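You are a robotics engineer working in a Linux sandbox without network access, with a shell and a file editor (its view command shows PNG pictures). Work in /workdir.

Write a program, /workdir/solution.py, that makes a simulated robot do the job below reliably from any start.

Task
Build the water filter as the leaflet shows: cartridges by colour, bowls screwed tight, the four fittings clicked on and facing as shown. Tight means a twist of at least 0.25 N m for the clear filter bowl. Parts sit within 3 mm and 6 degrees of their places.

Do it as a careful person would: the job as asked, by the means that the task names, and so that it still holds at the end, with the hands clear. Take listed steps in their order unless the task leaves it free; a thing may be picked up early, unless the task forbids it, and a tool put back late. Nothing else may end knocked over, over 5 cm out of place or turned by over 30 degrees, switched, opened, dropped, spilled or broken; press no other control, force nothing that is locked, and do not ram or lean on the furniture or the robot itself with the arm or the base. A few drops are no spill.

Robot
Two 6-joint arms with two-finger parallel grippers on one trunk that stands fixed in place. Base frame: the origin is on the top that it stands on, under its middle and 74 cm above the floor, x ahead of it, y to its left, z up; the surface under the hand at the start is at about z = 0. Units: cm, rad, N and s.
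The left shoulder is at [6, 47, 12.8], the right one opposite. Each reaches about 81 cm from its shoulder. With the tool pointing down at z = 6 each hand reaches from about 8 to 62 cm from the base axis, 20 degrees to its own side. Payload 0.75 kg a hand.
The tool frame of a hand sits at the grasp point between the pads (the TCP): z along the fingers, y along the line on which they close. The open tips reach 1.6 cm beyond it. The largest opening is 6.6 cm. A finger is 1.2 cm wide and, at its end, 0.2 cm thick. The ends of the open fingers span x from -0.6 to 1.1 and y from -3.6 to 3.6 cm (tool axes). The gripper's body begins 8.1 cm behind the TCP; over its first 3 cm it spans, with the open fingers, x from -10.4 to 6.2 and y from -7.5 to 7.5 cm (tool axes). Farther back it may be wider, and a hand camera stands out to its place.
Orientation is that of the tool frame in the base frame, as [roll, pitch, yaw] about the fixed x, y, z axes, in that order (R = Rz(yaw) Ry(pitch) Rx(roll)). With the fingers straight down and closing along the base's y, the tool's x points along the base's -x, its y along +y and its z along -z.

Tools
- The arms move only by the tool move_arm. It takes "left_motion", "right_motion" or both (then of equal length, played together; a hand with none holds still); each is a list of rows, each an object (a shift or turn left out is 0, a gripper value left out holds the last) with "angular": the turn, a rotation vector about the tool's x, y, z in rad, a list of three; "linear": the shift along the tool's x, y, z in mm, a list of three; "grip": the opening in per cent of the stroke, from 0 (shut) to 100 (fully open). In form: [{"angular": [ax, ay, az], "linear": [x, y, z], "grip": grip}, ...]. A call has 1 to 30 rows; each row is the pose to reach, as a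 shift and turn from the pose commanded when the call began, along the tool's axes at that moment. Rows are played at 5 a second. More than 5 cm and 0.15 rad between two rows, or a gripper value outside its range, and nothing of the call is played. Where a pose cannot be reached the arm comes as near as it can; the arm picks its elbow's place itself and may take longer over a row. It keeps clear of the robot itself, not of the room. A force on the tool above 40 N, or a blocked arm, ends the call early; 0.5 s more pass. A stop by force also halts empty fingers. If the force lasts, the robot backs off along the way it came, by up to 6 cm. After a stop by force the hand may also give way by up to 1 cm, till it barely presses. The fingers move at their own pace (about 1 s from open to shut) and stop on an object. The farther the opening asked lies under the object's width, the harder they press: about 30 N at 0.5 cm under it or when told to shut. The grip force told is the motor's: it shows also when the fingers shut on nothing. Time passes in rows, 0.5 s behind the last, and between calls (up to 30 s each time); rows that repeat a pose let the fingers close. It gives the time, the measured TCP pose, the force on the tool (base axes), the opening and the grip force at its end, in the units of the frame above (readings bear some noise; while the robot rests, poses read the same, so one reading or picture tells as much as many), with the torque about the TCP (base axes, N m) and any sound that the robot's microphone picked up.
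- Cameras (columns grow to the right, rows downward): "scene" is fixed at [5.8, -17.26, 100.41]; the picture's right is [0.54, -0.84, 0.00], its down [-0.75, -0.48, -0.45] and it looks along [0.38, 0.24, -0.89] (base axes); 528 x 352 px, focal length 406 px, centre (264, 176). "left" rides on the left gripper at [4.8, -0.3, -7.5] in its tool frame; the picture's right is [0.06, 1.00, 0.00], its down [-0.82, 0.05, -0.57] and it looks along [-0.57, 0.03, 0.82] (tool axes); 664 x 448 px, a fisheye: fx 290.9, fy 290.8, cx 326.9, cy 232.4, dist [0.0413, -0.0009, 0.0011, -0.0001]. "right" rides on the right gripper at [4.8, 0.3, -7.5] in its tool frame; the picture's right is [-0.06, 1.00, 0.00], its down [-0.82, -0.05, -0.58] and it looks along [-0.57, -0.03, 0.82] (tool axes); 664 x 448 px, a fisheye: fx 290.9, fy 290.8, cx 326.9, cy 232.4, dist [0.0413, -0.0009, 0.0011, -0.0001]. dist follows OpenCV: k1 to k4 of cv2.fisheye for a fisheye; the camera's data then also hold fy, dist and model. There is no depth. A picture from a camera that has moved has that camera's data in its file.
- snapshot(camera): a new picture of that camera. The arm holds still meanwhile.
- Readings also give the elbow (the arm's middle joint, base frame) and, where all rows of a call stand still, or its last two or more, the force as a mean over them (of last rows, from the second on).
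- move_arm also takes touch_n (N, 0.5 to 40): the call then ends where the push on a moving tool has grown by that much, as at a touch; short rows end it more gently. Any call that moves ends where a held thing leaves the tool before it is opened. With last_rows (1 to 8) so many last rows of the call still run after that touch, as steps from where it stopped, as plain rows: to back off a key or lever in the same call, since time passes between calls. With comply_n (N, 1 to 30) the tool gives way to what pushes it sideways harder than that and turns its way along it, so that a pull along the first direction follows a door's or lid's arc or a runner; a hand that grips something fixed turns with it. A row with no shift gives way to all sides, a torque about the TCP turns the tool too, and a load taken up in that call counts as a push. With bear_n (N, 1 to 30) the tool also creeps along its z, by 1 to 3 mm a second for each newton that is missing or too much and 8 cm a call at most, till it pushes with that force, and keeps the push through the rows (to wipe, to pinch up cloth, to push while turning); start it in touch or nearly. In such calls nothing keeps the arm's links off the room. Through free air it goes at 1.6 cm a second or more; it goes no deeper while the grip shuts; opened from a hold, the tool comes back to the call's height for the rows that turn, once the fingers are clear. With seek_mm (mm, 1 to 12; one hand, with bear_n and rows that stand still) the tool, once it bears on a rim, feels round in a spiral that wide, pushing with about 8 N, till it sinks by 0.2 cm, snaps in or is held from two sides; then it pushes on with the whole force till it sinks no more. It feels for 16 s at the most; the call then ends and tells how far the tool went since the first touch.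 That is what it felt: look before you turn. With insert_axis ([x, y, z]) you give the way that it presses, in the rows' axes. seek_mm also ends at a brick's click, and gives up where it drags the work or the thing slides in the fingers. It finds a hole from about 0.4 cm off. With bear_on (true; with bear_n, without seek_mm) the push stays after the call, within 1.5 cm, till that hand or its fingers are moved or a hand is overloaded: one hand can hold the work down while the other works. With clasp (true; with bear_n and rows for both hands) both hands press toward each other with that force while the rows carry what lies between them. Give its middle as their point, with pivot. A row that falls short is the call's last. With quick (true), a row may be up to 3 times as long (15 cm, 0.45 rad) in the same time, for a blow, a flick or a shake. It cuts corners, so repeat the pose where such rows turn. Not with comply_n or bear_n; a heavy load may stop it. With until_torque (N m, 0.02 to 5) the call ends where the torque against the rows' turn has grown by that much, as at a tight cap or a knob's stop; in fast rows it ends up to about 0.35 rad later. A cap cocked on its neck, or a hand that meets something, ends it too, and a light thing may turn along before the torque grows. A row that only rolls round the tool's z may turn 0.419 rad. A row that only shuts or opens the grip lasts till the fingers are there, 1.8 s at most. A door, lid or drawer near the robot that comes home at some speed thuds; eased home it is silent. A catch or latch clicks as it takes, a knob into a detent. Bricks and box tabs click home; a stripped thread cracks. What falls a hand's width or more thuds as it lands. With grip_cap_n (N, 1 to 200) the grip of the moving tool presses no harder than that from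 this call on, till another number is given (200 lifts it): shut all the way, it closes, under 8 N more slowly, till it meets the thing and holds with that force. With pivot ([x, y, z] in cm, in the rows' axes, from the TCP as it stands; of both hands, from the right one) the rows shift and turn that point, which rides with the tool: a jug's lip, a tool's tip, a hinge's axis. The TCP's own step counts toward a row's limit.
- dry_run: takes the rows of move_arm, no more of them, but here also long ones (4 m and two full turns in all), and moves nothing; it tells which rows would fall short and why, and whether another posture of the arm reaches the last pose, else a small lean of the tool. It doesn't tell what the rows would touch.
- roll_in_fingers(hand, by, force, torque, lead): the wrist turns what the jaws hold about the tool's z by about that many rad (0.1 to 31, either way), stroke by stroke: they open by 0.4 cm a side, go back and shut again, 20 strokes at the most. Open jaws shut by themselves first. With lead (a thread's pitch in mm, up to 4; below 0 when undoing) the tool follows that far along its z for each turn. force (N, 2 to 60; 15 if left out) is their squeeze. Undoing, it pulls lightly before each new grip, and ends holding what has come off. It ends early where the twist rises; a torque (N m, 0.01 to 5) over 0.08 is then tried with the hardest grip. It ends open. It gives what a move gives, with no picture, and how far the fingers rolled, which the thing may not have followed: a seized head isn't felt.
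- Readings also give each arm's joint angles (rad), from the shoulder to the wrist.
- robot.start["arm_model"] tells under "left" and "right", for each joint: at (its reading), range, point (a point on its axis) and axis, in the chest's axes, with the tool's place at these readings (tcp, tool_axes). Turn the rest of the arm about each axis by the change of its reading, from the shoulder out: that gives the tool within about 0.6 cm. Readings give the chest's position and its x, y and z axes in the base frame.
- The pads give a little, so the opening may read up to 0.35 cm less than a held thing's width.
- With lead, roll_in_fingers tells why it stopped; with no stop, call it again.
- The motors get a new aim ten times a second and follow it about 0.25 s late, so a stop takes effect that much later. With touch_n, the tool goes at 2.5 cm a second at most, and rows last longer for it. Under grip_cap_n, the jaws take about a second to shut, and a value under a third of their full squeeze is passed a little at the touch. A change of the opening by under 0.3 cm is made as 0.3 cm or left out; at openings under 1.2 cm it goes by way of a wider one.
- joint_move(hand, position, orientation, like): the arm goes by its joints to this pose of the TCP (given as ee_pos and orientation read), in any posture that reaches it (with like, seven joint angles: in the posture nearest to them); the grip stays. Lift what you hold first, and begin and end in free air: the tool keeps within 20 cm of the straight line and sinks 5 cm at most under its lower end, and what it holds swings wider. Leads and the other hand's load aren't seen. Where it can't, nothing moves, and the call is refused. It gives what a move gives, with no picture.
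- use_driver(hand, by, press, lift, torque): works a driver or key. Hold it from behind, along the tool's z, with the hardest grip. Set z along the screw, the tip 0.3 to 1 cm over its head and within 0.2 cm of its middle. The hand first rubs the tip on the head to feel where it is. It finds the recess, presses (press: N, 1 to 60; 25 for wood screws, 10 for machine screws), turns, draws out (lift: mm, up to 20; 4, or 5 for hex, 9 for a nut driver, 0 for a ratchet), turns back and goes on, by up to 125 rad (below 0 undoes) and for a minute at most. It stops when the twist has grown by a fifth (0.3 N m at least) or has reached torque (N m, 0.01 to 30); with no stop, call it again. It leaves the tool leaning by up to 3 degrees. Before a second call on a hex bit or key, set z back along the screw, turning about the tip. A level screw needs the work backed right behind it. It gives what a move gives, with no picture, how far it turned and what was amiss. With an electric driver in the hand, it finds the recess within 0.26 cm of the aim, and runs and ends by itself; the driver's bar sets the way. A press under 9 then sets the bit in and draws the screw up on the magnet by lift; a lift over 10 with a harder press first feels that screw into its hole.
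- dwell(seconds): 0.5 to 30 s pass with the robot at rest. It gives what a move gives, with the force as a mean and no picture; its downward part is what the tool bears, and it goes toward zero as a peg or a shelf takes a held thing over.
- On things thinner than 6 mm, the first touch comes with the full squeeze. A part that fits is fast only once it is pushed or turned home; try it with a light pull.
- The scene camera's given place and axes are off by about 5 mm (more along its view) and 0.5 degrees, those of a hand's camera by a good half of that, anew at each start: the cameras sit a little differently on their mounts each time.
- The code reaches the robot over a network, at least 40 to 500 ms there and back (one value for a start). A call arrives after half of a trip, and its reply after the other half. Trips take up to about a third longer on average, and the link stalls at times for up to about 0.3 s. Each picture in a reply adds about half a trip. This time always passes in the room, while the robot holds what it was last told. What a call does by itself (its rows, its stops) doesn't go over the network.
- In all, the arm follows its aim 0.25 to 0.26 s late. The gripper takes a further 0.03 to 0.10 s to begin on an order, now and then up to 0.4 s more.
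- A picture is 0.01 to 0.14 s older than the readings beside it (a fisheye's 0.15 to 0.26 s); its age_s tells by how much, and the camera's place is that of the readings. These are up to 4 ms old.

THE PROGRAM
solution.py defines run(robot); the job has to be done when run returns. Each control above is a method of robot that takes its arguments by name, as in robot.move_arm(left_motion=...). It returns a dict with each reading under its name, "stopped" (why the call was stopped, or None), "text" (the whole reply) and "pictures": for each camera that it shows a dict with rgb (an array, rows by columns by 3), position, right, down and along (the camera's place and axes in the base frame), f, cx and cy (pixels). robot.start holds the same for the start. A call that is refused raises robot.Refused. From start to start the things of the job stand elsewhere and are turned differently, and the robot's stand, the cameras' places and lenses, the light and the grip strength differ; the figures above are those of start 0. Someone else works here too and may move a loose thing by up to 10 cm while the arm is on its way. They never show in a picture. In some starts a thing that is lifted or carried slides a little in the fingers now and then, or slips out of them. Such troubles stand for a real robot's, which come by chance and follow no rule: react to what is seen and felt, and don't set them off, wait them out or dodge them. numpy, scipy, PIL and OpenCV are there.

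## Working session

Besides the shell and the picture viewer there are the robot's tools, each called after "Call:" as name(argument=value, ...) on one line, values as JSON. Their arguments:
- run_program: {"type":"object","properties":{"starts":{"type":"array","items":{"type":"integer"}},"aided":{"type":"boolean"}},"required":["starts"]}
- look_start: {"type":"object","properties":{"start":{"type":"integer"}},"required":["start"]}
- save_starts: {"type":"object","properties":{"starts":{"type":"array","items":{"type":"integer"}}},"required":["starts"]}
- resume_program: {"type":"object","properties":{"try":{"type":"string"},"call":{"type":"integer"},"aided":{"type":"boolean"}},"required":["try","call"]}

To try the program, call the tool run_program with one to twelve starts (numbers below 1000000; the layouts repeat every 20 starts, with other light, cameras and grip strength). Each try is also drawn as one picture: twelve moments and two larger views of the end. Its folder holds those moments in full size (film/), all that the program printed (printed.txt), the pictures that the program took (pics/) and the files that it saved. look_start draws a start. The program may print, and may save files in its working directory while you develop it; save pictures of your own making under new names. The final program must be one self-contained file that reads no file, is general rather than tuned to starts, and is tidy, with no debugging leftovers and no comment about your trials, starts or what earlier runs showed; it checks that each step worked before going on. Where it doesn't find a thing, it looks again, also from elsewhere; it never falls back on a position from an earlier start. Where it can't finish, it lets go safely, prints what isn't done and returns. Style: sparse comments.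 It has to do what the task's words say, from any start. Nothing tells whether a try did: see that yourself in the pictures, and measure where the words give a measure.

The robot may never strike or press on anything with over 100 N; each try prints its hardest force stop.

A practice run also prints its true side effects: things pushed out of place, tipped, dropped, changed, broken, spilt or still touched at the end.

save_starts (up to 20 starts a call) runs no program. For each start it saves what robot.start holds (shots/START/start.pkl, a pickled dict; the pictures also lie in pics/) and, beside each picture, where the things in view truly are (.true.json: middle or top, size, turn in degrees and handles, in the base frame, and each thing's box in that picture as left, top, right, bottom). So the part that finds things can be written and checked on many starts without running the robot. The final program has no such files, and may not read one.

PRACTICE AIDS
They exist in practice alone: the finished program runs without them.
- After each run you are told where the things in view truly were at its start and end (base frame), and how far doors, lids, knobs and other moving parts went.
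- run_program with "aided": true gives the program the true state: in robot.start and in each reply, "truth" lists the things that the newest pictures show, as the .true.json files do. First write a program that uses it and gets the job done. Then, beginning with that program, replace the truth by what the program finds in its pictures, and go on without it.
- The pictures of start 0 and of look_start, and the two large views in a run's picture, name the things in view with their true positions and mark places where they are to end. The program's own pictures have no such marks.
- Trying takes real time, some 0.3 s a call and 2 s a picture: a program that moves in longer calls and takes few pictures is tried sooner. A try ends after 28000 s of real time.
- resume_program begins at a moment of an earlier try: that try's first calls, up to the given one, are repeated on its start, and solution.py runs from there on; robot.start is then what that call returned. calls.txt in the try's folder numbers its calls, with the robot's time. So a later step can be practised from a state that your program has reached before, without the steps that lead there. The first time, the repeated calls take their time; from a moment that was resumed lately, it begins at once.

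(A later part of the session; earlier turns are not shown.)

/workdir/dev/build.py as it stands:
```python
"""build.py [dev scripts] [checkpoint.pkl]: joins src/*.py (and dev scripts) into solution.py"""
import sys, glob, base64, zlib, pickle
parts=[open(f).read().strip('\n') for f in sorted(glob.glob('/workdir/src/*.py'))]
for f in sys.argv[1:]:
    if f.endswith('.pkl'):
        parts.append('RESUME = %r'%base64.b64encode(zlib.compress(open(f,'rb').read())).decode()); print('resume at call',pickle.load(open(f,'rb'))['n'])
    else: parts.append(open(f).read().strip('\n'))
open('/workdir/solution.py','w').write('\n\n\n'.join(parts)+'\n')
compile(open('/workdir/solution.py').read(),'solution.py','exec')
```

```bash
cd /workdir; python3 dev/build.py; cat src/a_geom.py src/b_vision.py
```

```text
from collections import namedtuple
from contextlib import suppress
from itertools import product
from operator import itemgetter

import cv2
import numpy as np
from scipy.spatial import ConvexHull
from scipy.spatial.transform import Rotation

X, Y, Z = np.eye(3)
SCORE = itemgetter(0)


def turn(w):
    return cv2.Rodrigues(np.array(w, float))[0]


def turn_of(R):
    return Rotation.from_matrix(R).as_rotvec()


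def frame(p=(0, 0, 0), R=np.eye(3)):
    T = np.eye(4)
    T[:3, :3], T[:3, 3] = R, p
    return T


def inv(T):
    return frame(-T[:3, :3].T @ T[:3, 3], T[:3, :3].T)


def carry(T, P):
    return np.asarray(P, float) @ T[:3, :3].T + T[:3, 3]


def carry_each(poses, P):
    return P @ poses[..., :3, :3].swapaxes(-1, -2) + poses[..., None, :3, 3]


def twist(x, about=(0, 0, 0)):
    """Shift x[:3] and turn x[3:6] about a point."""
    R = turn(x[3:6])
    return frame(x[:3] + about - R @ about, R)


def lengths(v):
    return np.linalg.norm(v, axis=-1)


def unit(v):
    return v / (lengths(v)[..., None] + 1e-12)


def norm(v):
    return float(np.linalg.norm(v))


def gap(T, goal):
    """The shift and turn from one pose to another, in the axes they are given in."""
    return np.r_[goal[:3, 3] - T[:3, 3], turn_of(goal[:3, :3] @ T[:3, :3].T)]


def upright(p, yaw=0.0):
    return frame(p, turn(Z * yaw))


def raised(T, by):
    return T + np.multiply.outer(by, frame(Z) - frame())


def pointing(heading, lean):
    """The tool's axes with the fingers down, leaning toward a heading with the camera beneath."""
    return turn(Z * heading) @ turn(-Y * lean) @ np.diag([-1.0, 1, -1])


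def heading_of(T):
    """Where a part or a hand faces, in degrees, going by its y axis."""
    return np.degrees(np.arctan2(-T[..., 0, 1], T[..., 1, 1]))


def tilt_of(T):
    return np.degrees(np.arccos(np.clip(T[..., 2, 2], -1, 1)))


class Solid:
    """A convex piece of one colour."""

    def __init__(self, points, colour=None, weight=1.0):
        hull = ConvexHull(points)
        self.colour, self.weight = colour, weight
        self.points = hull.points[hull.vertices]
        self.centre = (self.points.min(0) + self.points.max(0)) / 2
        self.radius = np.linalg.norm(self.points - self.centre, axis=1).max()
        self.planes, face = np.unique(hull.equations.round(6), axis=0, return_inverse=True)
        face = face.ravel()
        f, k = np.nonzero(face[:, None] < face[hull.neighbors])
        self.faces = np.c_[face[f], face[hull.neighbors[f, k]]]
        self.a = hull.points[hull.simplices[f, (k + 1) % 3]]
        self.b = hull.points[hull.simplices[f, (k + 2) % 3]]

    def outline(self, eye, step):
        """Points on the silhouette, `step` radians apart, with their outward normals."""
        front = self.planes[:, :3] @ eye + self.planes[:, 3] > 0
        rim = front[self.faces[:, 0]] != front[self.faces[:, 1]]
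        a, b = self.a[rim], self.b[rim]
        n = np.cross(a - eye, b - eye)
        span = np.arctan2(np.linalg.norm(n, axis=1), np.sum((a - eye) * (b - eye), axis=1))
        n = unit(n) * np.sign(n @ (eye - self.centre))[:, None]
        run = np.cumsum(span)
        at = np.arange(step / 2, span.sum(), max(step, span.sum() / 160))
        i = np.searchsorted(run, at)
        return b[i] + (a[i] - b[i]) * ((run[i] - at) / span[i])[:, None], n[i]

    def hit(self, eye, rays):
        """Distance along each ray at which it enters the piece."""
        depth = np.full(len(rays), np.inf)
        to = self.centre - eye
        near = np.nonzero(to @ to - np.maximum(rays @ to, 0) ** 2 < self.radius ** 2)[0]
        slope = rays[near] @ self.planes[:, :3].T + 1e-12
        t = -(self.planes[:, :3] @ eye + self.planes[:, 3]) / slope
        enter = np.where(slope < 0, t, 0).max(1)
        through = enter < np.where(slope > 0, t, np.inf).min(1)
        depth[near[through]] = enter[through]
        return depth


def lathe(profile, colour=None, at=(0, 0, 0), axis=Z, weight=1.0, sides=32):
    """A convex solid of revolution from (radius, height) pairs."""
    u = unit(np.cross(axis, X if abs(axis[0]) < 0.9 else Y))
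    a = np.arange(sides)[:, None] * 2 * np.pi / sides
    circle = np.cos(a) * u + np.sin(a) * np.cross(axis, u)
    return Solid(np.vstack([circle * r + axis * h + at for r, h in profile]), colour, weight)


def block(low, high, colour=None, bevel=0.0, weight=1.0):
    """A box; a bevel rounds its edges."""
    signs = np.array([[x, y, z] for x in (-1, 1) for y in (-1, 1) for z in (-1, 1)])
    middle, half = np.add(low, high) / 2, np.subtract(high, low) / 2 - bevel
    ball = unit(np.array([[x, y, z] for x in (0, 1) for y in (0, 1) for z in (0, 1)][1:], float))
    return Solid(np.vstack([middle + s * (half + bevel * ball) for s in signs]), colour, weight)


class Tube:
    """A round bar along a path."""

    def __init__(self, path, radius, colour, weight=1.0):
        run = np.r_[0, np.cumsum(np.linalg.norm(np.diff(path, axis=0), axis=1))]
        at = np.arange(0, run[-1], radius / 2)
        self.path = np.array([np.interp(at, run, c) for c in np.transpose(path)]).T
        self.along = unit(np.gradient(self.path, axis=0))
        self.radius, self.colour, self.weight = radius, colour, weight
        self.points = np.vstack([self.path[::4] + side * radius * axis for axis in (X, Y, Z) for side in (1, -1)])

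    def outline(self, eye, step):
        run = np.cumsum(np.linalg.norm(np.gradient(unit(self.path - eye), axis=0), axis=1))
        i = np.unique(np.searchsorted(run, np.arange(0, run[-1], step)))
        path = self.path[i]
        across = unit(np.cross(self.along[i], path - eye))
        back = self.radius * (eye - path) / np.sum((eye - path) ** 2, axis=1, keepdims=True)
        n = unit(np.vstack([back + across, back - across]))
        return np.vstack([path, path]) + self.radius * n, n

    def hit(self, eye, rays):
        to = self.path - eye
        ahead = rays @ to.T
        inside = self.radius ** 2 - np.sum(to ** 2, axis=1) + ahead ** 2
        return np.where((inside > 0) & (ahead > 0), ahead - np.sqrt(np.abs(inside)), np.inf).min(1)


COLOURS = {
    'red': (lambda r, g, b: r - np.maximum(g, b), 0.5),
    'blue': (lambda r, g, b: b - r, 0.33),
    'band': (lambda r, g, b: b - r, 0.2),
    'yellow': (lambda r, g, b: (r + g) / 2 - b, 0.35),
    'green': (lambda r, g, b: g - r, 0.25),
    'dark': (lambda r, g, b: -np.maximum(np.maximum(r, g), b), None),
    'mirror': (lambda r, g, b: -g, None),
    'white': (lambda r, g, b: 1.5 * np.minimum(np.minimum(r, g), b), None),
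    'glass': (lambda r, g, b: 2 * (b - r), None),
    'grey': (lambda r, g, b: 5 * (r + b - 2 * g), None),
    'chrome': (lambda r, g, b: g, None),
}
FAINT = {'glass': 1.5, 'grey': 1.0, 'mirror': 1.0, 'chrome': 2.5}  # for these, any contrast counts as an edge


def gradient(picture, blur):
    picture = cv2.GaussianBlur(picture, (0, 0), blur)
    return np.dstack([cv2.Sobel(picture, cv2.CV_32F, *d) for d in ((1, 0), (0, 1))])


def busy(light):
    """Where a picture is full of highlights, as it is on chrome."""
    share = np.clip(2.5 * np.linalg.norm(gradient(light, 0.8), axis=2) - 0.25, 0, 1)
    for step, size in ((cv2.MORPH_CLOSE, 5), (cv2.MORPH_OPEN, 7), (cv2.MORPH_ERODE, 3)):
        share = cv2.morphologyEx(share, step, cv2.getStructuringElement(cv2.MORPH_ELLIPSE, (size, size)))
    return share


def balanced(rgb):
    """Takes the warm or cold cast out of a picture, going by the greys that lie between the wood and the blue things."""
    patches = cv2.blur(rgb, (4, 4))[::4, ::4].reshape(-1, 3)
    r, _, b = patches[(patches.min(1) > 20) & (patches.max(1) < 240)].T
    gain = (np.percentile(b / r, 70) if len(r) else 1) ** np.float32([0.5, 0, -0.5])
    return np.minimum(rgb * gain, 255 * gain.min(), dtype=np.float32)


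def sample(picture, uv):
    uv = uv.astype(np.float32)
    return cv2.remap(picture, uv[..., 0], uv[..., 1], cv2.INTER_LINEAR, borderMode=cv2.BORDER_REPLICATE)


class View:
    """A picture with its camera; `read` is the camera's pose as the robot tells it."""

    def __init__(self, picture):
        self.rgb = balanced(np.asarray(picture['rgb'], np.float32))
        self.size = np.array(self.rgb.shape[1::-1])
        axes = np.array([picture[k] for k in ('right', 'down', 'along')], float).T
        self.read = frame(picture['position'], Rotation.from_matrix(axes).as_matrix())
        self.f = np.array([picture['f'], picture.get('fy', picture['f'])])
        self.c = np.array([picture['cx'], picture['cy']]) - 0.5
        self.dist = picture.get('dist')
        self.fisheye = picture.get('model') == 'fisheye'
        self.slopes, self.busy = {}, busy(self.shade('chrome'))

    def bend(self, angle):
        if not self.fisheye:
            return np.tan(np.minimum(angle, 1.5))
        return angle * np.polyval(np.r_[self.dist[::-1], 1], angle ** 2)

    def pixel(self, P):
        off = np.hypot(P[..., 0], P[..., 1]) + 1e-12
        return P[..., :2] * (self.bend(np.arctan2(off, P[..., 2])) / off)[..., None] * self.f + self.c

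    def ray(self, uv):
        xy = (np.asarray(uv, float) - self.c) / self.f
        table = np.linspace(0, 1.5, 600)
        angle = np.interp(np.linalg.norm(xy, axis=-1), self.bend(table), table)[..., None]
        return np.concatenate([unit(xy) * np.sin(angle), np.cos(angle)], axis=-1)

    def inside(self, uv, margin=4):
        ok = np.all((uv > margin) & (uv < self.size - 1 - margin), axis=-1)
        return ok & (np.linalg.norm(uv - self.c, axis=-1) < self.size[0] / 2 - 8) if self.fisheye else ok

    def shade(self, colour, rgb=None):
        """How much each pixel is of a colour."""
        rgb = np.log((self.rgb if rgb is None else rgb) + 12)
        return COLOURS[colour][0](rgb[..., 0], rgb[..., 1], rgb[..., 2])

    def slope(self, colour):
        """The blurred gradient of a colour."""
        if colour not in self.slopes:
            shade, least = 0.4 * self.busy if colour == 'chrome' else self.shade(colour), COLOURS[colour][1]
            self.slopes[colour] = gradient(np.clip(shade, 0.3 * least, 1.5 * least) if least else shade, 1.8)
        return self.slopes[colour]


def first_hit(scene, rays):
    """For rays of the camera: the depth and colour of the first piece of the scene they meet."""
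    depth, colour = np.full(len(rays), np.inf), np.full(len(rays), '', object)
    for pieces, T in scene:
        eye, local = inv(T)[:3, 3], rays @ T[:3, :3]
        for piece in pieces:
            d = piece.hit(eye, local)
            nearer = d < depth
            depth[nearer], colour[nearer] = d[nearer], piece.colour
    return depth, colour


class Edges:
    """The visible outline of a model at pose T in the camera's frame."""

    def __init__(self, view, pieces, T, others=(), spacing=3.0):
        self.view = view
        eye = inv(T)[:3, 3]
        found = [(*p.outline(eye, spacing / view.f[0]), i) for i, p in enumerate(pieces) if p.colour and p.weight]
        P, N = np.vstack([f[0] for f in found]), np.vstack([f[1] for f in found])
        index = np.concatenate([np.full(len(f[0]), f[2]) for f in found])
        colour = np.array([p.colour for p in pieces], object)[index]
        Pc, Nc = carry(T, P), N @ T[:3, :3].T
        uv, depth = view.pixel(Pc), np.linalg.norm(Pc, axis=1)
        scene = [(pieces, T), *others]
        _, colour_in = first_hit(scene, unit(unit(Pc) - 2 * Nc / view.f[0]))
        depth_on, _ = first_hit(scene, unit(unit(Pc) + 0.3 * Nc / view.f[0]))
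        depth_out, colour_out = first_hit(scene, unit(unit(Pc) + 3 * Nc / view.f[0]))
        seen = view.inside(uv) & (colour_in == colour) & (colour_out != colour) & (depth_on > depth - 0.05)
        seen &= (depth_out > depth) | (np.not_equal(colour_out, None) & (depth_out > depth - 0.5))
        seen &= (colour != 'glass') | (colour_out != 'band')
        along = view.pixel(Pc + 0.01 * unit(np.cross(Pc, Nc))) - uv
        normal = unit(along[:, ::-1] * [1, -1])
        normal *= np.sign(np.sum(normal * (view.pixel(Pc + 0.01 * Nc) - uv), axis=1))[:, None]
        self.P, self.uv, self.normal = P[seen], uv[seen], normal[seen]
        self.colour, self.index = colour[seen], index[seen]
        self.weight = np.array([p.weight for p in pieces])[self.index]

    def response(self, uv, reach):
        """Strength of an edge of the right kind at whole pixels along each normal."""
        steps = np.arange(-reach - 2, reach + 3)
        line = uv[:, None] + steps[:, None] * self.normal[:, None]
        side = self.normal[:, None, ::-1] * [1, -1]
        rgb = sum(sample(self.view.rgb, line + k * side) for k in (-1, 0, 1)) / 3
        change = np.linalg.norm(rgb[:, 2:] - rgb[:, :-2], axis=2)
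        score = np.zeros((len(uv), 2 * reach + 1))
        for colour in set(self.colour):
            mine = self.colour == colour
            shade, least = self.view.shade(colour, rgb[mine]), COLOURS[colour][1]
            score[mine] = shade[:, :-4] - shade[:, 4:]
            if colour == 'grey':
                change[mine] = 0.6 * change[mine] + 70 * np.maximum(shade[:, :-2] - shade[:, 2:], 0)
            if colour in FAINT:
                light = np.log(rgb[mine] + 12)
                contrast = FAINT[colour] * np.abs(light[:, :-4] - light[:, 4:]).max(2)
                score[mine] = contrast + np.maximum(score[mine], 0)
            if colour == 'chrome':
                outside = sample(self.view.busy, line[mine, 4:] + 2 * self.normal[mine, None])
                score[mine] = np.minimum(contrast, 0.6) * (1 - 0.85 * outside)
            if least:
                score[mine] *= np.clip(2 * shade[:, :-4] / least - 1, 0, 1) * np.clip(1.5 - shade[:, 4:] / np.maximum(shade[:, :-4], 0.01), 0.5, 1)
        return np.clip(score, 0, 0.6) * self.view.inside(line[:, 2:-2], 2), change

    def search(self, reach):
        """Looks along each normal for the edge; keeps its pixel and how sure it is."""
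        score, change = self.response(self.uv, reach)
        left, mid, right = change[:, :-2], change[:, 1:-1], change[:, 2:]
        offset = np.arange(-reach, reach + 1)
        peak = score * (mid >= left) * (mid > right) * np.clip(mid / 12, 0, 1) * (mid / (mid.max(1, keepdims=True) + 1e-6)) ** 0.3
        i, k = np.arange(len(score)), np.argmax(peak * np.exp(-0.5 * (offset / reach) ** 2), axis=1)
        fine = 0.5 * (left[i, k] - right[i, k]) / np.minimum(left[i, k] - 2 * mid[i, k] + right[i, k], -1e-6)
        self.found = self.uv + (offset[k] + np.clip(fine, -0.5, 0.5))[:, None] * self.normal
        self.sure = np.clip((peak[i, k] - 0.08) / 0.2, 0, 1)

    def tinted(self):
        """Where a piece that has no hue shows one."""
        hue = np.ptp(np.log(sample(self.view.rgb, (self.uv - 3 * self.normal)[None])[0] + 12), axis=1)
        return (hue > 0.45) & np.isin(self.colour, ('dark', 'white', 'grey'))

    def pixels(self, T):
        return self.view.pixel(carry(T, self.P))

    def misfit(self, T):
        return np.sum((self.pixels(T) - self.found) * self.normal, axis=1)

    def support(self, uv):
        """For each of many placings of the outline: the share of it that lies on edges."""
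        uv, score = uv.astype(np.float32), np.zeros(len(uv))
        for colour in set(self.colour):
            mine = self.colour == colour
            slope = cv2.remap(self.view.slope(colour), uv[:, mine, 0], uv[:, mine, 1], cv2.INTER_NEAREST)
            fall = -np.sum(slope * self.normal[mine], axis=2)
            score += np.clip(2.5 * fall, 0, 1) @ self.weight[mine]
        return score / (self.weight.sum() + 5)


class Fit:
    """Lays a model on a picture's edges.

    place(x) is its pose in the camera's frame, for `size` unknowns x of unit spread;
    others(T) lists what else is in view when it stands at T.
    """

    def __init__(self, view, pieces, place, size, others):
        self.place = place

        def edges(spacing):
            T = place(self.x)
            return Edges(view, pieces, T, others(T), spacing)

        results = []
        for rough in (True, False):
            self.x, self.cov = np.zeros(size), np.eye(size)
            if rough:
                self.scatter(edges(5.0))
            for reach in (6, 4, 3, 2):
                outline = edges(3.0)
                if len(outline.P) < 10:
                    break
                self.refine(outline, reach)
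            good = np.zeros(len(outline.P), bool)
            if len(good) >= 10:
                good = (np.abs(outline.misfit(place(self.x))) < 1.2) & (outline.sure > 0.3) & ~outline.tinted()
            count = good @ outline.weight
            results.append((count / max(outline.weight.sum(), 1), count, self.x, self.cov, outline, good))
            if results[-1][0] > 0.85:
                break
        self.share, self.count, self.x, self.cov, self.edges, self.good = max(results, key=lambda r: r[0] * r[1])

    def slopes(self, measure):
        now = measure(self.place(self.x))
        return now, np.array([measure(self.place(self.x + 1e-3 * d)) - now for d in np.eye(len(self.x))]) / 1e-3

    def scatter(self, edges):
        """Tries many placings along the unknowns that move the outline most."""
        if len(edges.P) < 6:
            return
        uv, J = self.slopes(edges.pixels)
        ways, size, _ = np.linalg.svd(J.reshape(len(J), -1), full_matrices=False)
        ways = ways[:, size > 0.7 * np.sqrt(len(uv))]
        J, best, random = np.tensordot(ways.T, J, 1), np.zeros((1, ways.shape[1])), np.random.default_rng(0)
        for scale, count in ((1.3, 4000), (0.35, 1500), (0.12, 800)):
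            tries = best[random.integers(len(best), size=count)] + scale * random.normal(size=(count, len(J)))
            tries = np.vstack([best, tries])
            score = edges.support(uv + np.tensordot(tries, J, 1)) - 0.004 * np.sum(tries ** 2, axis=1)
            best = tries[np.argsort(-score)[:20]]
        self.x = ways @ best[0]

    def refine(self, edges, reach):
        edges.search(reach)
        r, J = self.slopes(edges.misfit)
        step, least = np.zeros(len(J)), max(0.6, reach / 4)
        for width in np.geomspace(reach, least, 6):
            w = edges.sure * edges.weight / (1 + ((r + step @ J) / width) ** 2) ** 2 / (2 * least) ** 2
            self.cov = np.linalg.inv((J * w) @ J.T + np.eye(len(J)))
            step = -self.cov @ (J @ (w * r) + self.x)
        self.x = self.x + step


def scan(view, camera, pieces, cells, size, others):
    """The best supported pose in each cell of a level grid, the best first."""
    found = []
    for cell in cells:
        T = inv(camera) @ cell
        if not view.inside(view.pixel(T[:3, 3]), 0):
            continue
        edges = Edges(view, pieces, T, others, spacing=4.0)
        if len(edges.P) < 12:
            continue
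        steps = np.linspace(-size / 2, size / 2, int(size * view.f[0] / norm(T[:3, 3]) / 3) + 2)
        shifts = np.array([[x, y, 0] for x in steps for y in steps])
        score = edges.support(view.pixel(carry(T, edges.P) + (shifts @ camera[:3, :3])[:, None]))
        found.append((score.max(), frame(shifts[score.argmax()]) @ cell))
    return sorted(found, key=SCORE, reverse=True)
```

```bash
cd /workdir; cat src/d_chain.py src/f_bench.py src/g_job.py; python3 -m pyflakes solution.py 2>&1 | head
```

```text
JOINTS = [0, 1, 3, 4, 5, 6]
UPPER_ARM, FOREARM, HAND, CRANK = 30.6, 30.0, 20.0, 0.197
ARM_SCALE = np.array([1, 1, 1, 20, 20, 20])


class Chain:
    """The geometry of one arm."""

    def __init__(self, start, side):
        model = start['arm_model'][side]
        chest = frame(start['chest position'], Rotation.from_matrix(np.transpose(start['chest axes'])).as_matrix())
        self.at, self.range = np.array(model['at'])[JOINTS], np.array(model['range'])[JOINTS]
        self.point = carry(chest, np.array(model['point'])[JOINTS])
        self.axis = unit(np.array(model['axis'])[JOINTS] @ chest[:3, :3].T)
        self.tool = chest @ frame(model['tcp'], Rotation.from_matrix(np.transpose(model['tool_axes'])).as_matrix())
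        self.shoulder, self.sign = self.point[1], 1 if side == 'left' else -1

    def links(self, q):
        R, t, points, axes = np.eye(3), np.zeros(3), [], []
        for axis, point, angle in zip(self.axis, self.point, q - self.at):
            points.append(R @ point + t)
            axes.append(R @ axis)
            R = R @ turn(axis * angle)
            t = points[-1] - R @ point
        return frame(t, R) @ self.tool, np.array(points), np.array(axes)

    def pose(self, q):
        return self.links(q)[0]

    def jacobian(self, q):
        T, points, axes = self.links(q)
        return T, np.vstack([np.cross(axes, T[:3, 3] - points).T, axes.T])

    def solve(self, goal, q):
        """The joint angles near q that come closest to a pose, and by how much they miss it."""
        for _ in range(60):
            T, J = self.jacobian(q)
            miss, J = ARM_SCALE * gap(T, goal), ARM_SCALE[:, None] * J
            if norm(miss) < 1e-3:
                break
            step = np.linalg.solve(J.T @ J + 0.2 * np.eye(6), J.T @ miss)
            q = np.clip(q + step * min(1, 0.4 / np.abs(step).max()), *self.range.T)
        return q, norm(miss)

    def wrist(self, hands):
        return hands[..., :3, 3] - HAND * hands[..., :3, 2] - self.shoulder

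    def posture(self, hands):
        """About the joint angles for poses, with the elbow up and the wrist bent down."""
        x, y, z = np.moveaxis(self.wrist(hands), -1, 0)
        bend = np.arccos(np.clip((x ** 2 + y ** 2 + z ** 2 - UPPER_ARM ** 2 - FOREARM ** 2) / (2 * UPPER_ARM * FOREARM), -1, 0.95))
        pitch = np.arctan2(np.hypot(x, y), z) + np.arctan2(UPPER_ARM * np.sin(bend), FOREARM + UPPER_ARM * np.cos(bend))
        across = unit(np.stack([-y, x, 0 * z], -1))
        along = np.sin(pitch)[..., None] * np.cross(across, Z) + np.cos(pitch)[..., None] * Z
        R = np.moveaxis(np.stack([np.cross(across, along), across, along], -2) @ hands[..., :3, :3], (-2, -1), (0, 1))
        rolls = -self.sign * np.arctan2([y, R[1, 2], R[2, 1]], [x, R[0, 2], -R[2, 0]])
        return np.stack([rolls[0], pitch - bend - CRANK, bend + CRANK, rolls[1], np.arccos(np.clip(R[2, 2], -1, 1)), rolls[2]], -1)

    def supple(self, hands):
        """Whether poses leave the joints some play."""
        q = self.posture(hands)
        return np.all((q > self.range[:, 0] + 0.15) & (q < self.range[:, 1] - 0.15), -1) & (np.abs(q[..., 3]) < 2) & (q[..., 4] > 0.3)

    def load(self, q):
        """About what the arm's weight asks of the shoulder and the elbow, in N m."""
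        T, p, axes = self.links(q)
        middles = np.array([0.25 * p[1] + 0.75 * p[2], (p[2] + p[4]) / 2, 0.55 * p[4] + 0.45 * T[:3, 3]])
        return np.array([np.sum(np.cross(middles[k - 1:] - p[k], -0.077 * Z) @ axes[k]) for k in (1, 2)])
KIT = {RING: 3, PLUG: 3, CARTRIDGES['yellow']: 1, CARTRIDGES['green']: 1, LEVER: 1, BOWL: 3,
       CARTRIDGES['dark']: 1, GAUGE: 1, ELBOW: 1, SPOUT: 1}

# What pictures teach of each arm: its joints' offsets, the place of its root, the place of its camera,
# and an error that holds only near one pose. Then the base's x, y and yaw.
ARM_SPREAD = np.r_[0.02, 0.012, 0.01, 0.05, 0.035, 0.05, np.repeat([0.5, 0.008, 0.3, 0.006, 0.04, 0.0025], 3)]
SPREAD = np.r_[ARM_SPREAD, ARM_SPREAD, 2.0, 2.0, 0.06]
CREEP, SHOVE = np.array([0.015, 0.015, 0.0004]), np.array([1.2, 1.2, 0.1])  # how the base may have moved
STANDING = np.array([0.5, 0.5, 0.2, 0.008, 0.008, 0.1])
LIKELY = np.array([0.5, 0.5, 0.3, 0.03, 0.03, 0.1])
FALLEN = np.array([0.5, 0.5, 0.5, 0.15, 0.15, 0.2])
UNSTEADY = np.array([0.12, 0.12, 0.08, 0.004, 0.004, 0.004])


class Thing:
    """A part: loose at `pose` in the robot's frame, or fitted at `seat` in the base's."""

    def __init__(self, kind, pose, spread):
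        self.kind, self.seat, self.lost, self.fast = kind, None, False, False
        self.tries = []  # the poses from which a hand has gone for it in vain
        self.place(pose, spread)
        self.home = pose  # where it was last taken from

    def place(self, pose, spread=0.4 * STANDING):
        self.pose, self.doubt = pose, np.diag(spread ** 2)

    def middle(self):
        return carry(self.pose, self.kind.middle)


def merit(fit):
    return fit.share ** 2 * np.sqrt(fit.count)


def posts_of(posts, T):
    """Upright cylinders round a part that stands or lies at T: x, y, top, radius."""
    slant = np.sqrt(max(0, 1 - T[2, 2] ** 2))
    return np.vstack([np.c_[carry(T, np.c_[posts[:, :2], share * posts[:, 3]]) + slant * posts[:, 2:3] * Z, posts[:, 2]]
                      for share in ((1,) if T[2, 2] > 0.98 else (0.15, 0.5, 0.85))])


def aside(points, posts):
    return np.sqrt((points[..., :1] - posts[:, 0]) ** 2 + (points[..., 1:2] - posts[:, 1]) ** 2) - posts[:, 3]


class Bench:
    """Keeps track of what stands where."""

    def __init__(self, robot):
        self.robot, self.things, self.stands = robot, [], np.zeros((0, 4))
        self.x, self.doubt, self.landmarks = np.zeros(len(SPREAD)), np.diag(SPREAD ** 2), list(BASE.pieces)
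        self.left, self.right = self.arms = [Arm(robot, side, self.x[self.share(side)]) for side in ('left', 'right')]

    def share(self, side):
        first = len(ARM_SPREAD) * (side == 'right')
        return slice(first, first + len(ARM_SPREAD))

    def base(self, x=None):
        x = self.x if x is None else x
        return upright((x[-3], x[-2], MAT), x[-1])

    def fix(self, thing, seat):
        """Counts a part as fitted; the opaque ones help to keep the base in sight."""
        thing.seat = seat
        if thing.kind in (*CARTRIDGES.values(), PLUG):
            self.landmarks += [Solid(carry(seat, p.points), p.colour, p.weight) for p in thing.kind.pieces]

    def standing(self, skip=None):
        """The base and the parts that aren't in a hand, with their poses."""
        base, away = self.base(), (skip, self.left.held, self.right.held)
        return [(BASE, base)] + [(t.kind, t.pose if t.seat is None else base @ t.seat)
                                 for t in self.things if t not in away and not t.lost]

    def posts(self, skip=None):
        robot = [(0, 0, 100, 5)] + [(*arm.chain.shoulder[:2], 20, 11.2) for arm in self.arms]
        return np.vstack(robot + [posts_of(kind.posts, T) for kind, T in self.standing(skip)])

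    def room(self, points, posts):
        """How far each point is from the things that stand about."""
        beside, above = aside(points, posts), points[..., 2:] - posts[:, 2]
        return np.where((beside > 0) & (above > 0), np.hypot(beside, above), np.maximum(beside, above)).min(-1)

    def floor(self, points, posts, ground):
        """The height of what lies under each point."""
        return np.where(aside(points, posts) < 0.1, posts[:, 2], ground).max(-1, initial=ground)

    def scene(self, view, standing, camera=None):
        """The fingers, what they hold and things that stand about, in the frame of a hand's camera."""
        arm = view.arm
        back = inv(arm.camera(view.q) if camera is None else camera)
        held = [(arm.held.kind.pieces, inv(arm.mount) @ arm.hold)] if arm.held else []
        return [(view.fingers, inv(arm.mount))] + [(kind.pieces, back @ T) for kind, T in standing] + held

    def track(self, view):
        """Improves what is known of the arm and of the base's place; tells whether the base was seen."""
        arm, mine = view.arm, self.share(view.arm.side)
        here, keep = arm.camera(view.q)[:3, 3], np.ones(len(self.x))
        keep[mine][18:], arm.looked_from = np.exp(-0.1 - norm(here - arm.looked_from) / 8), here
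        self.x *= keep
        self.doubt = keep[:, None] * self.doubt * keep + np.diag((1 - keep ** 2) * SPREAD ** 2)
        others = self.standing()[1:]

        def sight(x):
            return inv(arm.camera(view.q, x[mine])) @ self.base(x)

        guess = sight(self.x)
        J = np.array([gap(guess, sight(self.x + 1e-4 * d)) for d in np.eye(len(self.x))]).T / 1e-4
        best = None
        for moved in (CREEP, SHOVE):
            doubt = self.doubt + np.diag(np.r_[np.zeros(len(self.x) - 3), moved ** 2])
            root = np.linalg.cholesky(J @ doubt @ J.T)
            fit = Fit(view, self.landmarks, lambda z: twist(root @ z, guess[:3, 3]) @ guess, 6,
                      lambda T: self.scene(view, others, self.base() @ inv(T)))
            if best is None or fit.share > max(best[0].share + 0.15, 0.7) and fit.count > 60:
                best = fit, doubt, doubt @ J.T @ np.linalg.inv(root).T
            if fit.share > 0.75 or fit.edges.weight.sum() < 50:
                break
        fit, self.doubt, gain = best
        seen = fit.share > 0.6 and fit.count > 15
        if seen:
            self.x += gain @ fit.x
            self.doubt = self.doubt - gain @ (np.eye(6) - fit.cov) @ gain.T
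        return seen

    def measure(self, view, thing, pose, doubt):
        """Fits a part near a pose. The fit holds the pose that it found, and the doubt that is left."""
        back, others = inv(view.arm.camera(view.q)), self.scene(view, self.standing(thing))
        root, middle = np.linalg.cholesky(doubt), carry(pose, thing.kind.middle)
        fit = Fit(view, thing.kind.looks(pose), lambda x: back @ twist(root @ x, middle) @ pose, 6, lambda T: others)
        fit.pose, fit.doubt = twist(root @ fit.x, middle) @ pose, root @ fit.cov @ root.T
        return fit

    def see(self, view, thing, slack, poses=None):
        """Looks for a part where it was, or at the best of some poses; tells whether it is there."""
        doubt = thing.doubt + np.diag(np.r_[slack, slack, 0.08, 0.004, 0.004, 0.01] ** 2)
        fit = max((self.measure(view, thing, pose, doubt) for pose in poses or [thing.pose]), key=lambda f: f.share * f.count)
        seen = fit.share > thing.kind.clarity and fit.count > 20
        if seen:
            thing.pose, thing.doubt = fit.pose, fit.doubt
        return seen

    def see_held(self, view):
        """Measures how the part sits in the fingers; tells whether it was seen."""
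        arm = view.arm
        pieces, others = arm.grasp.pieces or arm.held.kind.sidelong, self.scene(view, self.standing())[:-1]
        fits = []
        for spread in (0.25, 0.8):
            play = spread * arm.grasp.play
            fit = Fit(view, pieces, lambda x: inv(arm.mount) @ twist(x * play) @ arm.hold, 6, lambda T: others)
            fits.append((fit.share - 0.1 * len(fits), fit.count, twist(fit.x * play) @ arm.hold))
            if fit.share > 0.7 and fit.count > 15:
                break
        share, count, hold = max(fits, key=SCORE)
        seen = share > 0.5 and count > 15
        if seen:
            arm.hold = hold
        return seen

    def search(self, view, thing, cells, spread, most=8):
        """The best fits of a part in the cells of a level grid, leaving out those on other parts."""
        kind, camera = thing.kind, view.arm.camera(view.q)
        taken = np.array([carry(T, k.middle) for k, T in self.standing(thing)])

        def vacant(pose):
            middle = carry(pose, kind.middle)
            return lengths(taken - middle).min() > 1.8 and middle[2] > self.dropped(middle)[2] - 1.0

        found = scan(view, camera, kind.looks(cells[0]), cells, 5.0, self.scene(view, [])[:1])
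        poses = [pose for score, pose in found[:5 * most] if score > 0.25 and vacant(pose)]
        fits = [self.measure(view, thing, pose, np.diag(spread ** 2)) for pose in poses[:most]]
        return sorted((f for f in fits if f.share > kind.clarity - 0.05 and f.count > 20 and vacant(f.pose)), key=merit, reverse=True)

    def dropped(self, points):
        """The spots on the mat or on the base's slab under some points."""
        local = np.abs(carry(inv(self.base()), points))
        return points * [1, 1, 0] + Z * (MAT + SLAB * ((local[..., :1] < 6.4) & (local[..., 1:2] < 13.8)))

    def grid(self, middle, radius):
        spots = np.array([[x, y, 0] for x in range(-35, 36, 5) for y in range(-35, 36, 5)])
        return spots[lengths(spots) < radius] + [*middle[:2], MAT]

    def sightings(self, view, thing, poses, spot):
        """Fits of a lost part at some poses, and standing or lying round a spot, each with its odds."""
        kind, spots = thing.kind, self.dropped(self.grid(spot, 13))

        def near(spread):
            fits = [self.measure(view, thing, T, np.diag(spread ** 2)) for T in poses]
            return sorted((f for f in fits if f.share > kind.clarity and f.count > 20), key=merit)[-1:]

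        standing = [upright(p, self.x[-1]) @ kind.rest for p in spots]
        lying = [kind.laid(R, p) for p in spots for R in kind.falls()]
        likely = near(LIKELY) + self.search(view, thing, standing, STANDING)[:1]
        fallen = near(FALLEN) + self.search(view, thing, lying, FALLEN * (0.55 if kind is SPOUT else 1), 16)[:2]
        return [(fit, 1.08) for fit in likely] + [(fit, 1.04) for fit in fallen]

    def identify(self, views, thing, sightings):
        """Settles with two pictures which sighting is right, or if the part leans on something; gives its last fit."""
        kind = thing.kind

        def confirmed(fit, odds):
            fits = [fit]
            for view in 2 * (views[::-1] if fit.edges.view is views[0] else views):
                fits.append(self.measure(view, thing, fits[-1].pose, 1.7 * fits[-1].doubt + np.diag(UNSTEADY ** 2)))
            return odds * sum(map(merit, fits[-2:])), min(f.share for f in fits[-2:]), fits[-1]

        options = [confirmed(*sighting) for sighting in sightings]
        if kind is not SPOUT:
            spot = self.dropped(carry(max(options, key=SCORE)[2].pose, kind.middle))
            cells = [kind.laid(R, spot) for R in Rotation.random(1000 if kind.faces else 150, random_state=0).as_matrix()]
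            options += [confirmed(fit, 1) for view in views for fit in self.search(view, thing, cells, 1.3 * FALLEN, 20)[:3]]
        worth, share, fit = max(options, key=SCORE)
        return fit if worth > 6 and share > kind.clarity + 0.1 else None

    def missing(self, kind):
        return KIT[kind] - sum(t.kind is kind for t in self.things)

    def collect(self, views):
        """Looks all over some pictures for the parts of the kit that haven't been found; the clearest sightings count."""
        for kind in filter(self.missing, KIT):
            fits = []
            for view in views:
                spots = self.grid(view.arm.camera(view.q)[:3, 3], 33)
                cells = [upright(p, self.x[-1]) @ kind.rest for p in spots[self.room(spots, self.posts()) > -1.5]]
                fits += [f for f in self.search(view, Thing(kind, frame(), STANDING), cells, STANDING)
                         if f.share > kind.clarity + 0.11 and f.count > 25]
            for fit in sorted(fits, key=merit, reverse=True):
                if self.missing(kind) and self.room(fit.pose[None, :3, 3], self.posts())[0] > 1.2:
                    self.things.append(Thing(kind, fit.pose, 0.5 * STANDING))
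                    stand = posts_of(kind.stand, upright((*fit.pose[:2, 3], MAT), self.x[-1]))
                    self.stands = np.vstack([self.stands, stand])
HIGH = 17.5


def pose(p, heading=0.0, lean=0.0):
    return frame(p, pointing(np.radians(heading), np.radians(lean)))


def perches(T, height, tilt):
    """A pose, and poses in which a part has caught on what it should slide over."""
    return [T] + [T @ frame(height * Z, turn(tilt * axis)) for axis in CIRCLE[:-1:6]]


def both(points, opening):
    """Points of one finger, on both."""
    return np.vstack([(points + Y * opening / 2) * [1, side, 1] for side in (1, -1)])


class Scout(Bench):
    """Moves the hands about and finds the things."""

    def park(self, arm):
        goal = pose((24, 36 * arm.sign, 25), -20 * arm.sign)
        if norm(gap(arm.hand(), goal)[:3]) > 4:
            self.travel(arm, goal)

    def make_way(self, arm):
        self.park(self.right if arm is self.left else self.left)

    def lowest(self, arm, hand):
        """The lowest point of the hand and its load."""
        low = min(hand[2, 3] - 1.7, carry(hand, HOUSING)[:, 2].min())
        return min(low, arm.held.kind.heights(hand @ arm.hold)[0] - 0.3) if arm.held else low

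    def within_reach(self, arm, hand):
        """The pose, drawn toward the shoulder or away from it as far as it has to be."""
        wrist = arm.chain.wrist(hand)
        out = norm(wrist[:2])
        return frame(unit(wrist * [1, 1, 0]) * (np.clip(out, 14, np.sqrt(59.5 ** 2 - wrist[2] ** 2)) - out)) @ hand

    def strain(self, arm, hands, opening, rise, posts):
        """How awkward it is to have the hand at some poses and to lift it from there."""
        wrist = arm.chain.wrist(hands)
        far, near = np.maximum(lengths(wrist), lengths(wrist + Z * rise)), lengths(wrist[..., :2])
        lifted = raised(hands, np.maximum(rise, HIGH - hands[..., 2, 3]))
        easy = (far < 59) & (near > 14) & arm.chain.supple(hands) & arm.chain.supple(lifted)
        points = carry_each(hands[easy], np.vstack([both(SHANK, opening), both(SHANK, max(0, opening - 1.8)), HOUSING]))
        room = np.zeros(np.shape(easy))
        x, _, z = np.moveaxis(carry(inv(self.base()), points), -1, 0)
        counter = np.minimum(np.maximum(COUNTER_FRONT - x, z - COUNTER_TOP), COUNTER_THINGS - x)
        room[easy] = np.min([self.room(points, posts), z, counter], axis=(0, -1))
        far_out, close_in, tight = np.maximum(0, [far - 53, 24 - near, 1.8 - room])
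        return np.where(room > 0.2, far_out ** 2 / 5 + close_in / 3 + 2 * tight ** 2 + 10 * np.abs(hands[..., 2, 1]), np.inf)

    def over(self, arm, hand, level):
        """The pose, raised till the hand and its load are above a level and the gripper's body clears the counter."""
        hand = raised(hand, max(0, level - self.lowest(arm, hand)))
        x, _, z = carry(inv(self.base()) @ hand, HOUSING).T
        return self.within_reach(arm, raised(hand, np.max(COUNTER_TOP + 1.2 - z[x > COUNTER_FRONT - 0.2], initial=0)))

    def climb(self, arm, level):
        if self.lowest(arm, arm.hand()) < level - 0.5:
            arm.move(self.over(arm, arm.hand(), level))

    def travel(self, arm, goal):
        """Goes to a pose over the top of all that stands in between."""
        way = gap(arm.hand(), goal)
        passed = carry_each(np.array([arm.hand(), *arm.swing(goal)]), np.array([0 * Z, -10 * Z]))[..., :2]
        tops = [kind.heights(T)[1] for kind, T in self.standing() if lengths(passed - T[:2, 3]).min() < (18 if kind is BASE else 11)]
        unknown = not self.things or any(thing.lost and thing is not arm.held for thing in self.things)
        level = HIGH - 1.7 if unknown else max(tops, default=MAT) + 2.0
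        if norm(way[:2]) < 1.5 and norm(way[3:]) < 0.2:
            level = MAT
        self.climb(arm, level)
        arm.regain()
        above = self.over(arm, goal, level)
        descent = line(above, goal) if above[2, 3] > goal[2, 3] else []
        if not arm.follow([self.over(arm, hand, level - 0.5) for hand in arm.swing(above)] + descent):
            raise Trouble(f'the {arm.side} arm was stopped on its way')

    def look(self, arm, hand=None):
        """Takes a picture, from a pose if one is given, and keeps track of the base with it."""
        if hand is not None:
            self.travel(arm, self.within_reach(arm, hand))
        view = arm.look()
        view.tracked = self.track(view)
        return view

    def visit(self, arm, x, y, z, heading, lean):
        """Looks from a pose that is given for the left hand, relative to the base."""
        view = self.look(arm, self.base() @ pose((x, y * arm.sign, z), heading * arm.sign, lean))
        arm.find_fingers(view)
        return view

    def find_base(self):
        view = View(self.robot.snapshot(camera='scene')['pictures']['scene'])
        cells = [upright((x, y, MAT), yaw) for x in range(15, 66, 10) for y in range(-30, 31, 10) for yaw in np.linspace(-0.6, 0.6, 13)]
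        for _, guess in scan(view, view.read, BASE.pieces, cells, 10, [])[:4]:
            self.x[-3:] = *guess[:2, 3], turn_of(guess[:3, :3])[2]
            if self.visit(self.left, -1, 8, 18, 0, 0).tracked:
                return
        raise Trouble('the base was not found')

    def calibrate(self, arm):
        places = ((-1, 8, 18, 0, 0), (2, 6, 17, -50, 5), (2, -2, 17, -55, 35), (-2, 8, 17, -95, 15), (-9, 4, 17, 20, 20))
        for _ in range(2):
            if sum(self.visit(arm, *place).tracked for place in places) > 3 and arm.mount_share:
                return
        raise Trouble(f'the {arm.side} camera could not be calibrated')

    def prepare(self):
        for arm in self.arms:
            self.park(arm)
        self.find_base()
        for places in (((-11, 4, 18, 0, 0), (-11, 24, 18, 0, 0), (1, 26, 18, 0, 0)),
                       ((-8, 10, 16, -40, 0), (-4, 20, 16, -40, 0), (-7, 32, 16, 30, 0), (-14, 22, 16, 20, 10))):
            views = []
            for arm in self.arms:
                if not self.things:
                    self.calibrate(arm)
                views += [self.visit(arm, *place) for place in places]
                self.park(arm)
            self.collect(views)
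            if not any(map(self.missing, KIT)):
                return

    def inspect(self, spot, earlier=None):
        """Takes a picture of a spot from an easy pose; after an earlier picture, from another side."""
        ways = np.array(list(product(range(-120, 121, 20), (0, 4, 8), (0, 20))))
        hands = np.array([upright((*spot[:2], HIGH), np.radians(side)) @ pose((-back, 0, 0), 0, lean) for side, back, lean in ways])
        costs = np.abs(ways - [0, 4, 0]) @ [1 / 30, 1 / 2, 1 / 10]
        if earlier:
            costs += np.maximum(0, 60 - np.abs(ways[:, 0] - heading_of(earlier.arm.hand(earlier.q))))
        costs = np.array([costs + self.strain(arm, hands, STROKE, 0, self.posts()) + norm(arm.hand()[:2, 3] - spot[:2]) / 10
                          for arm in self.arms])
        if costs.min() == np.inf:
            raise Trouble(f'no hand can look at {spot.round()}')
        side, k = np.unravel_index(costs.argmin(), costs.shape)
        arm = self.arms[side]
        self.make_way(arm)
        arm.width = STROKE
        return self.look(arm, hands[k])

    def refind(self, thing, poses):
        """Looks for a part where it was last seen, and then farther and farther off; tells whether it was found."""
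        last, view, poses = thing.middle(), None, [thing.pose, *perches(thing.home, 0.4, 0.18), *poses]
        spots = sorted((np.array([x, y, MAT]) for x in (18, 29, 40) for y in range(-36, 37, 12)), key=lambda p: norm(p - last))
        for k, spot in enumerate([last, last, *spots[1:]]):
            with suppress(Trouble):
                view = self.inspect(spot, view if k == 1 else None)
                sightings = self.sightings(view, thing, poses, spot)
                if sightings:
                    spot = carry(max(sightings, key=lambda s: s[1] * merit(s[0]))[0].pose, thing.kind.middle)
                    other = self.inspect(spot, view)
                    fit = self.identify([view, other], thing, sightings + self.sightings(other, thing, poses, spot))
                    if fit:
                        thing.pose, thing.doubt, thing.lost = thing.kind.righted(fit.pose, thing.pose), fit.doubt, False
                        return True
        return False
python3.13: No module named pyflakes
```

```bash
cd /workdir; python3 dev/build.py; cp solution.py v/solution_050.py; rm -rf v/src_050; cp -r src v/src_050; head -30 solution.py; wc solution.py; grep -n "SPY\|log(\|pickle\|open(" solution.py
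```

```text
from collections import namedtuple
from contextlib import suppress
from itertools import product
from operator import itemgetter

import cv2
import numpy as np
from scipy.spatial import ConvexHull
from scipy.spatial.transform import Rotation

X, Y, Z = np.eye(3)
SCORE = itemgetter(0)


def turn(w):
    return cv2.Rodrigues(np.array(w, float))[0]


def turn_of(R):
    return Rotation.from_matrix(R).as_rotvec()


def frame(p=(0, 0, 0), R=np.eye(3)):
    T = np.eye(4)
    T[:3, :3], T[:3, 3] = R, p
    return T


def inv(T):
    return frame(-T[:3, :3].T @ T[:3, 3], T[:3, :3].T)
 1737 11038 86456 solution.py
248:        rgb = np.log((self.rgb if rgb is None else rgb) + 12)
312:                light = np.log(rgb[mine] + 12)
335:        hue = np.ptp(np.log(sample(self.view.rgb, (self.uv - 3 * self.normal)[None])[0] + 12), axis=1)
```

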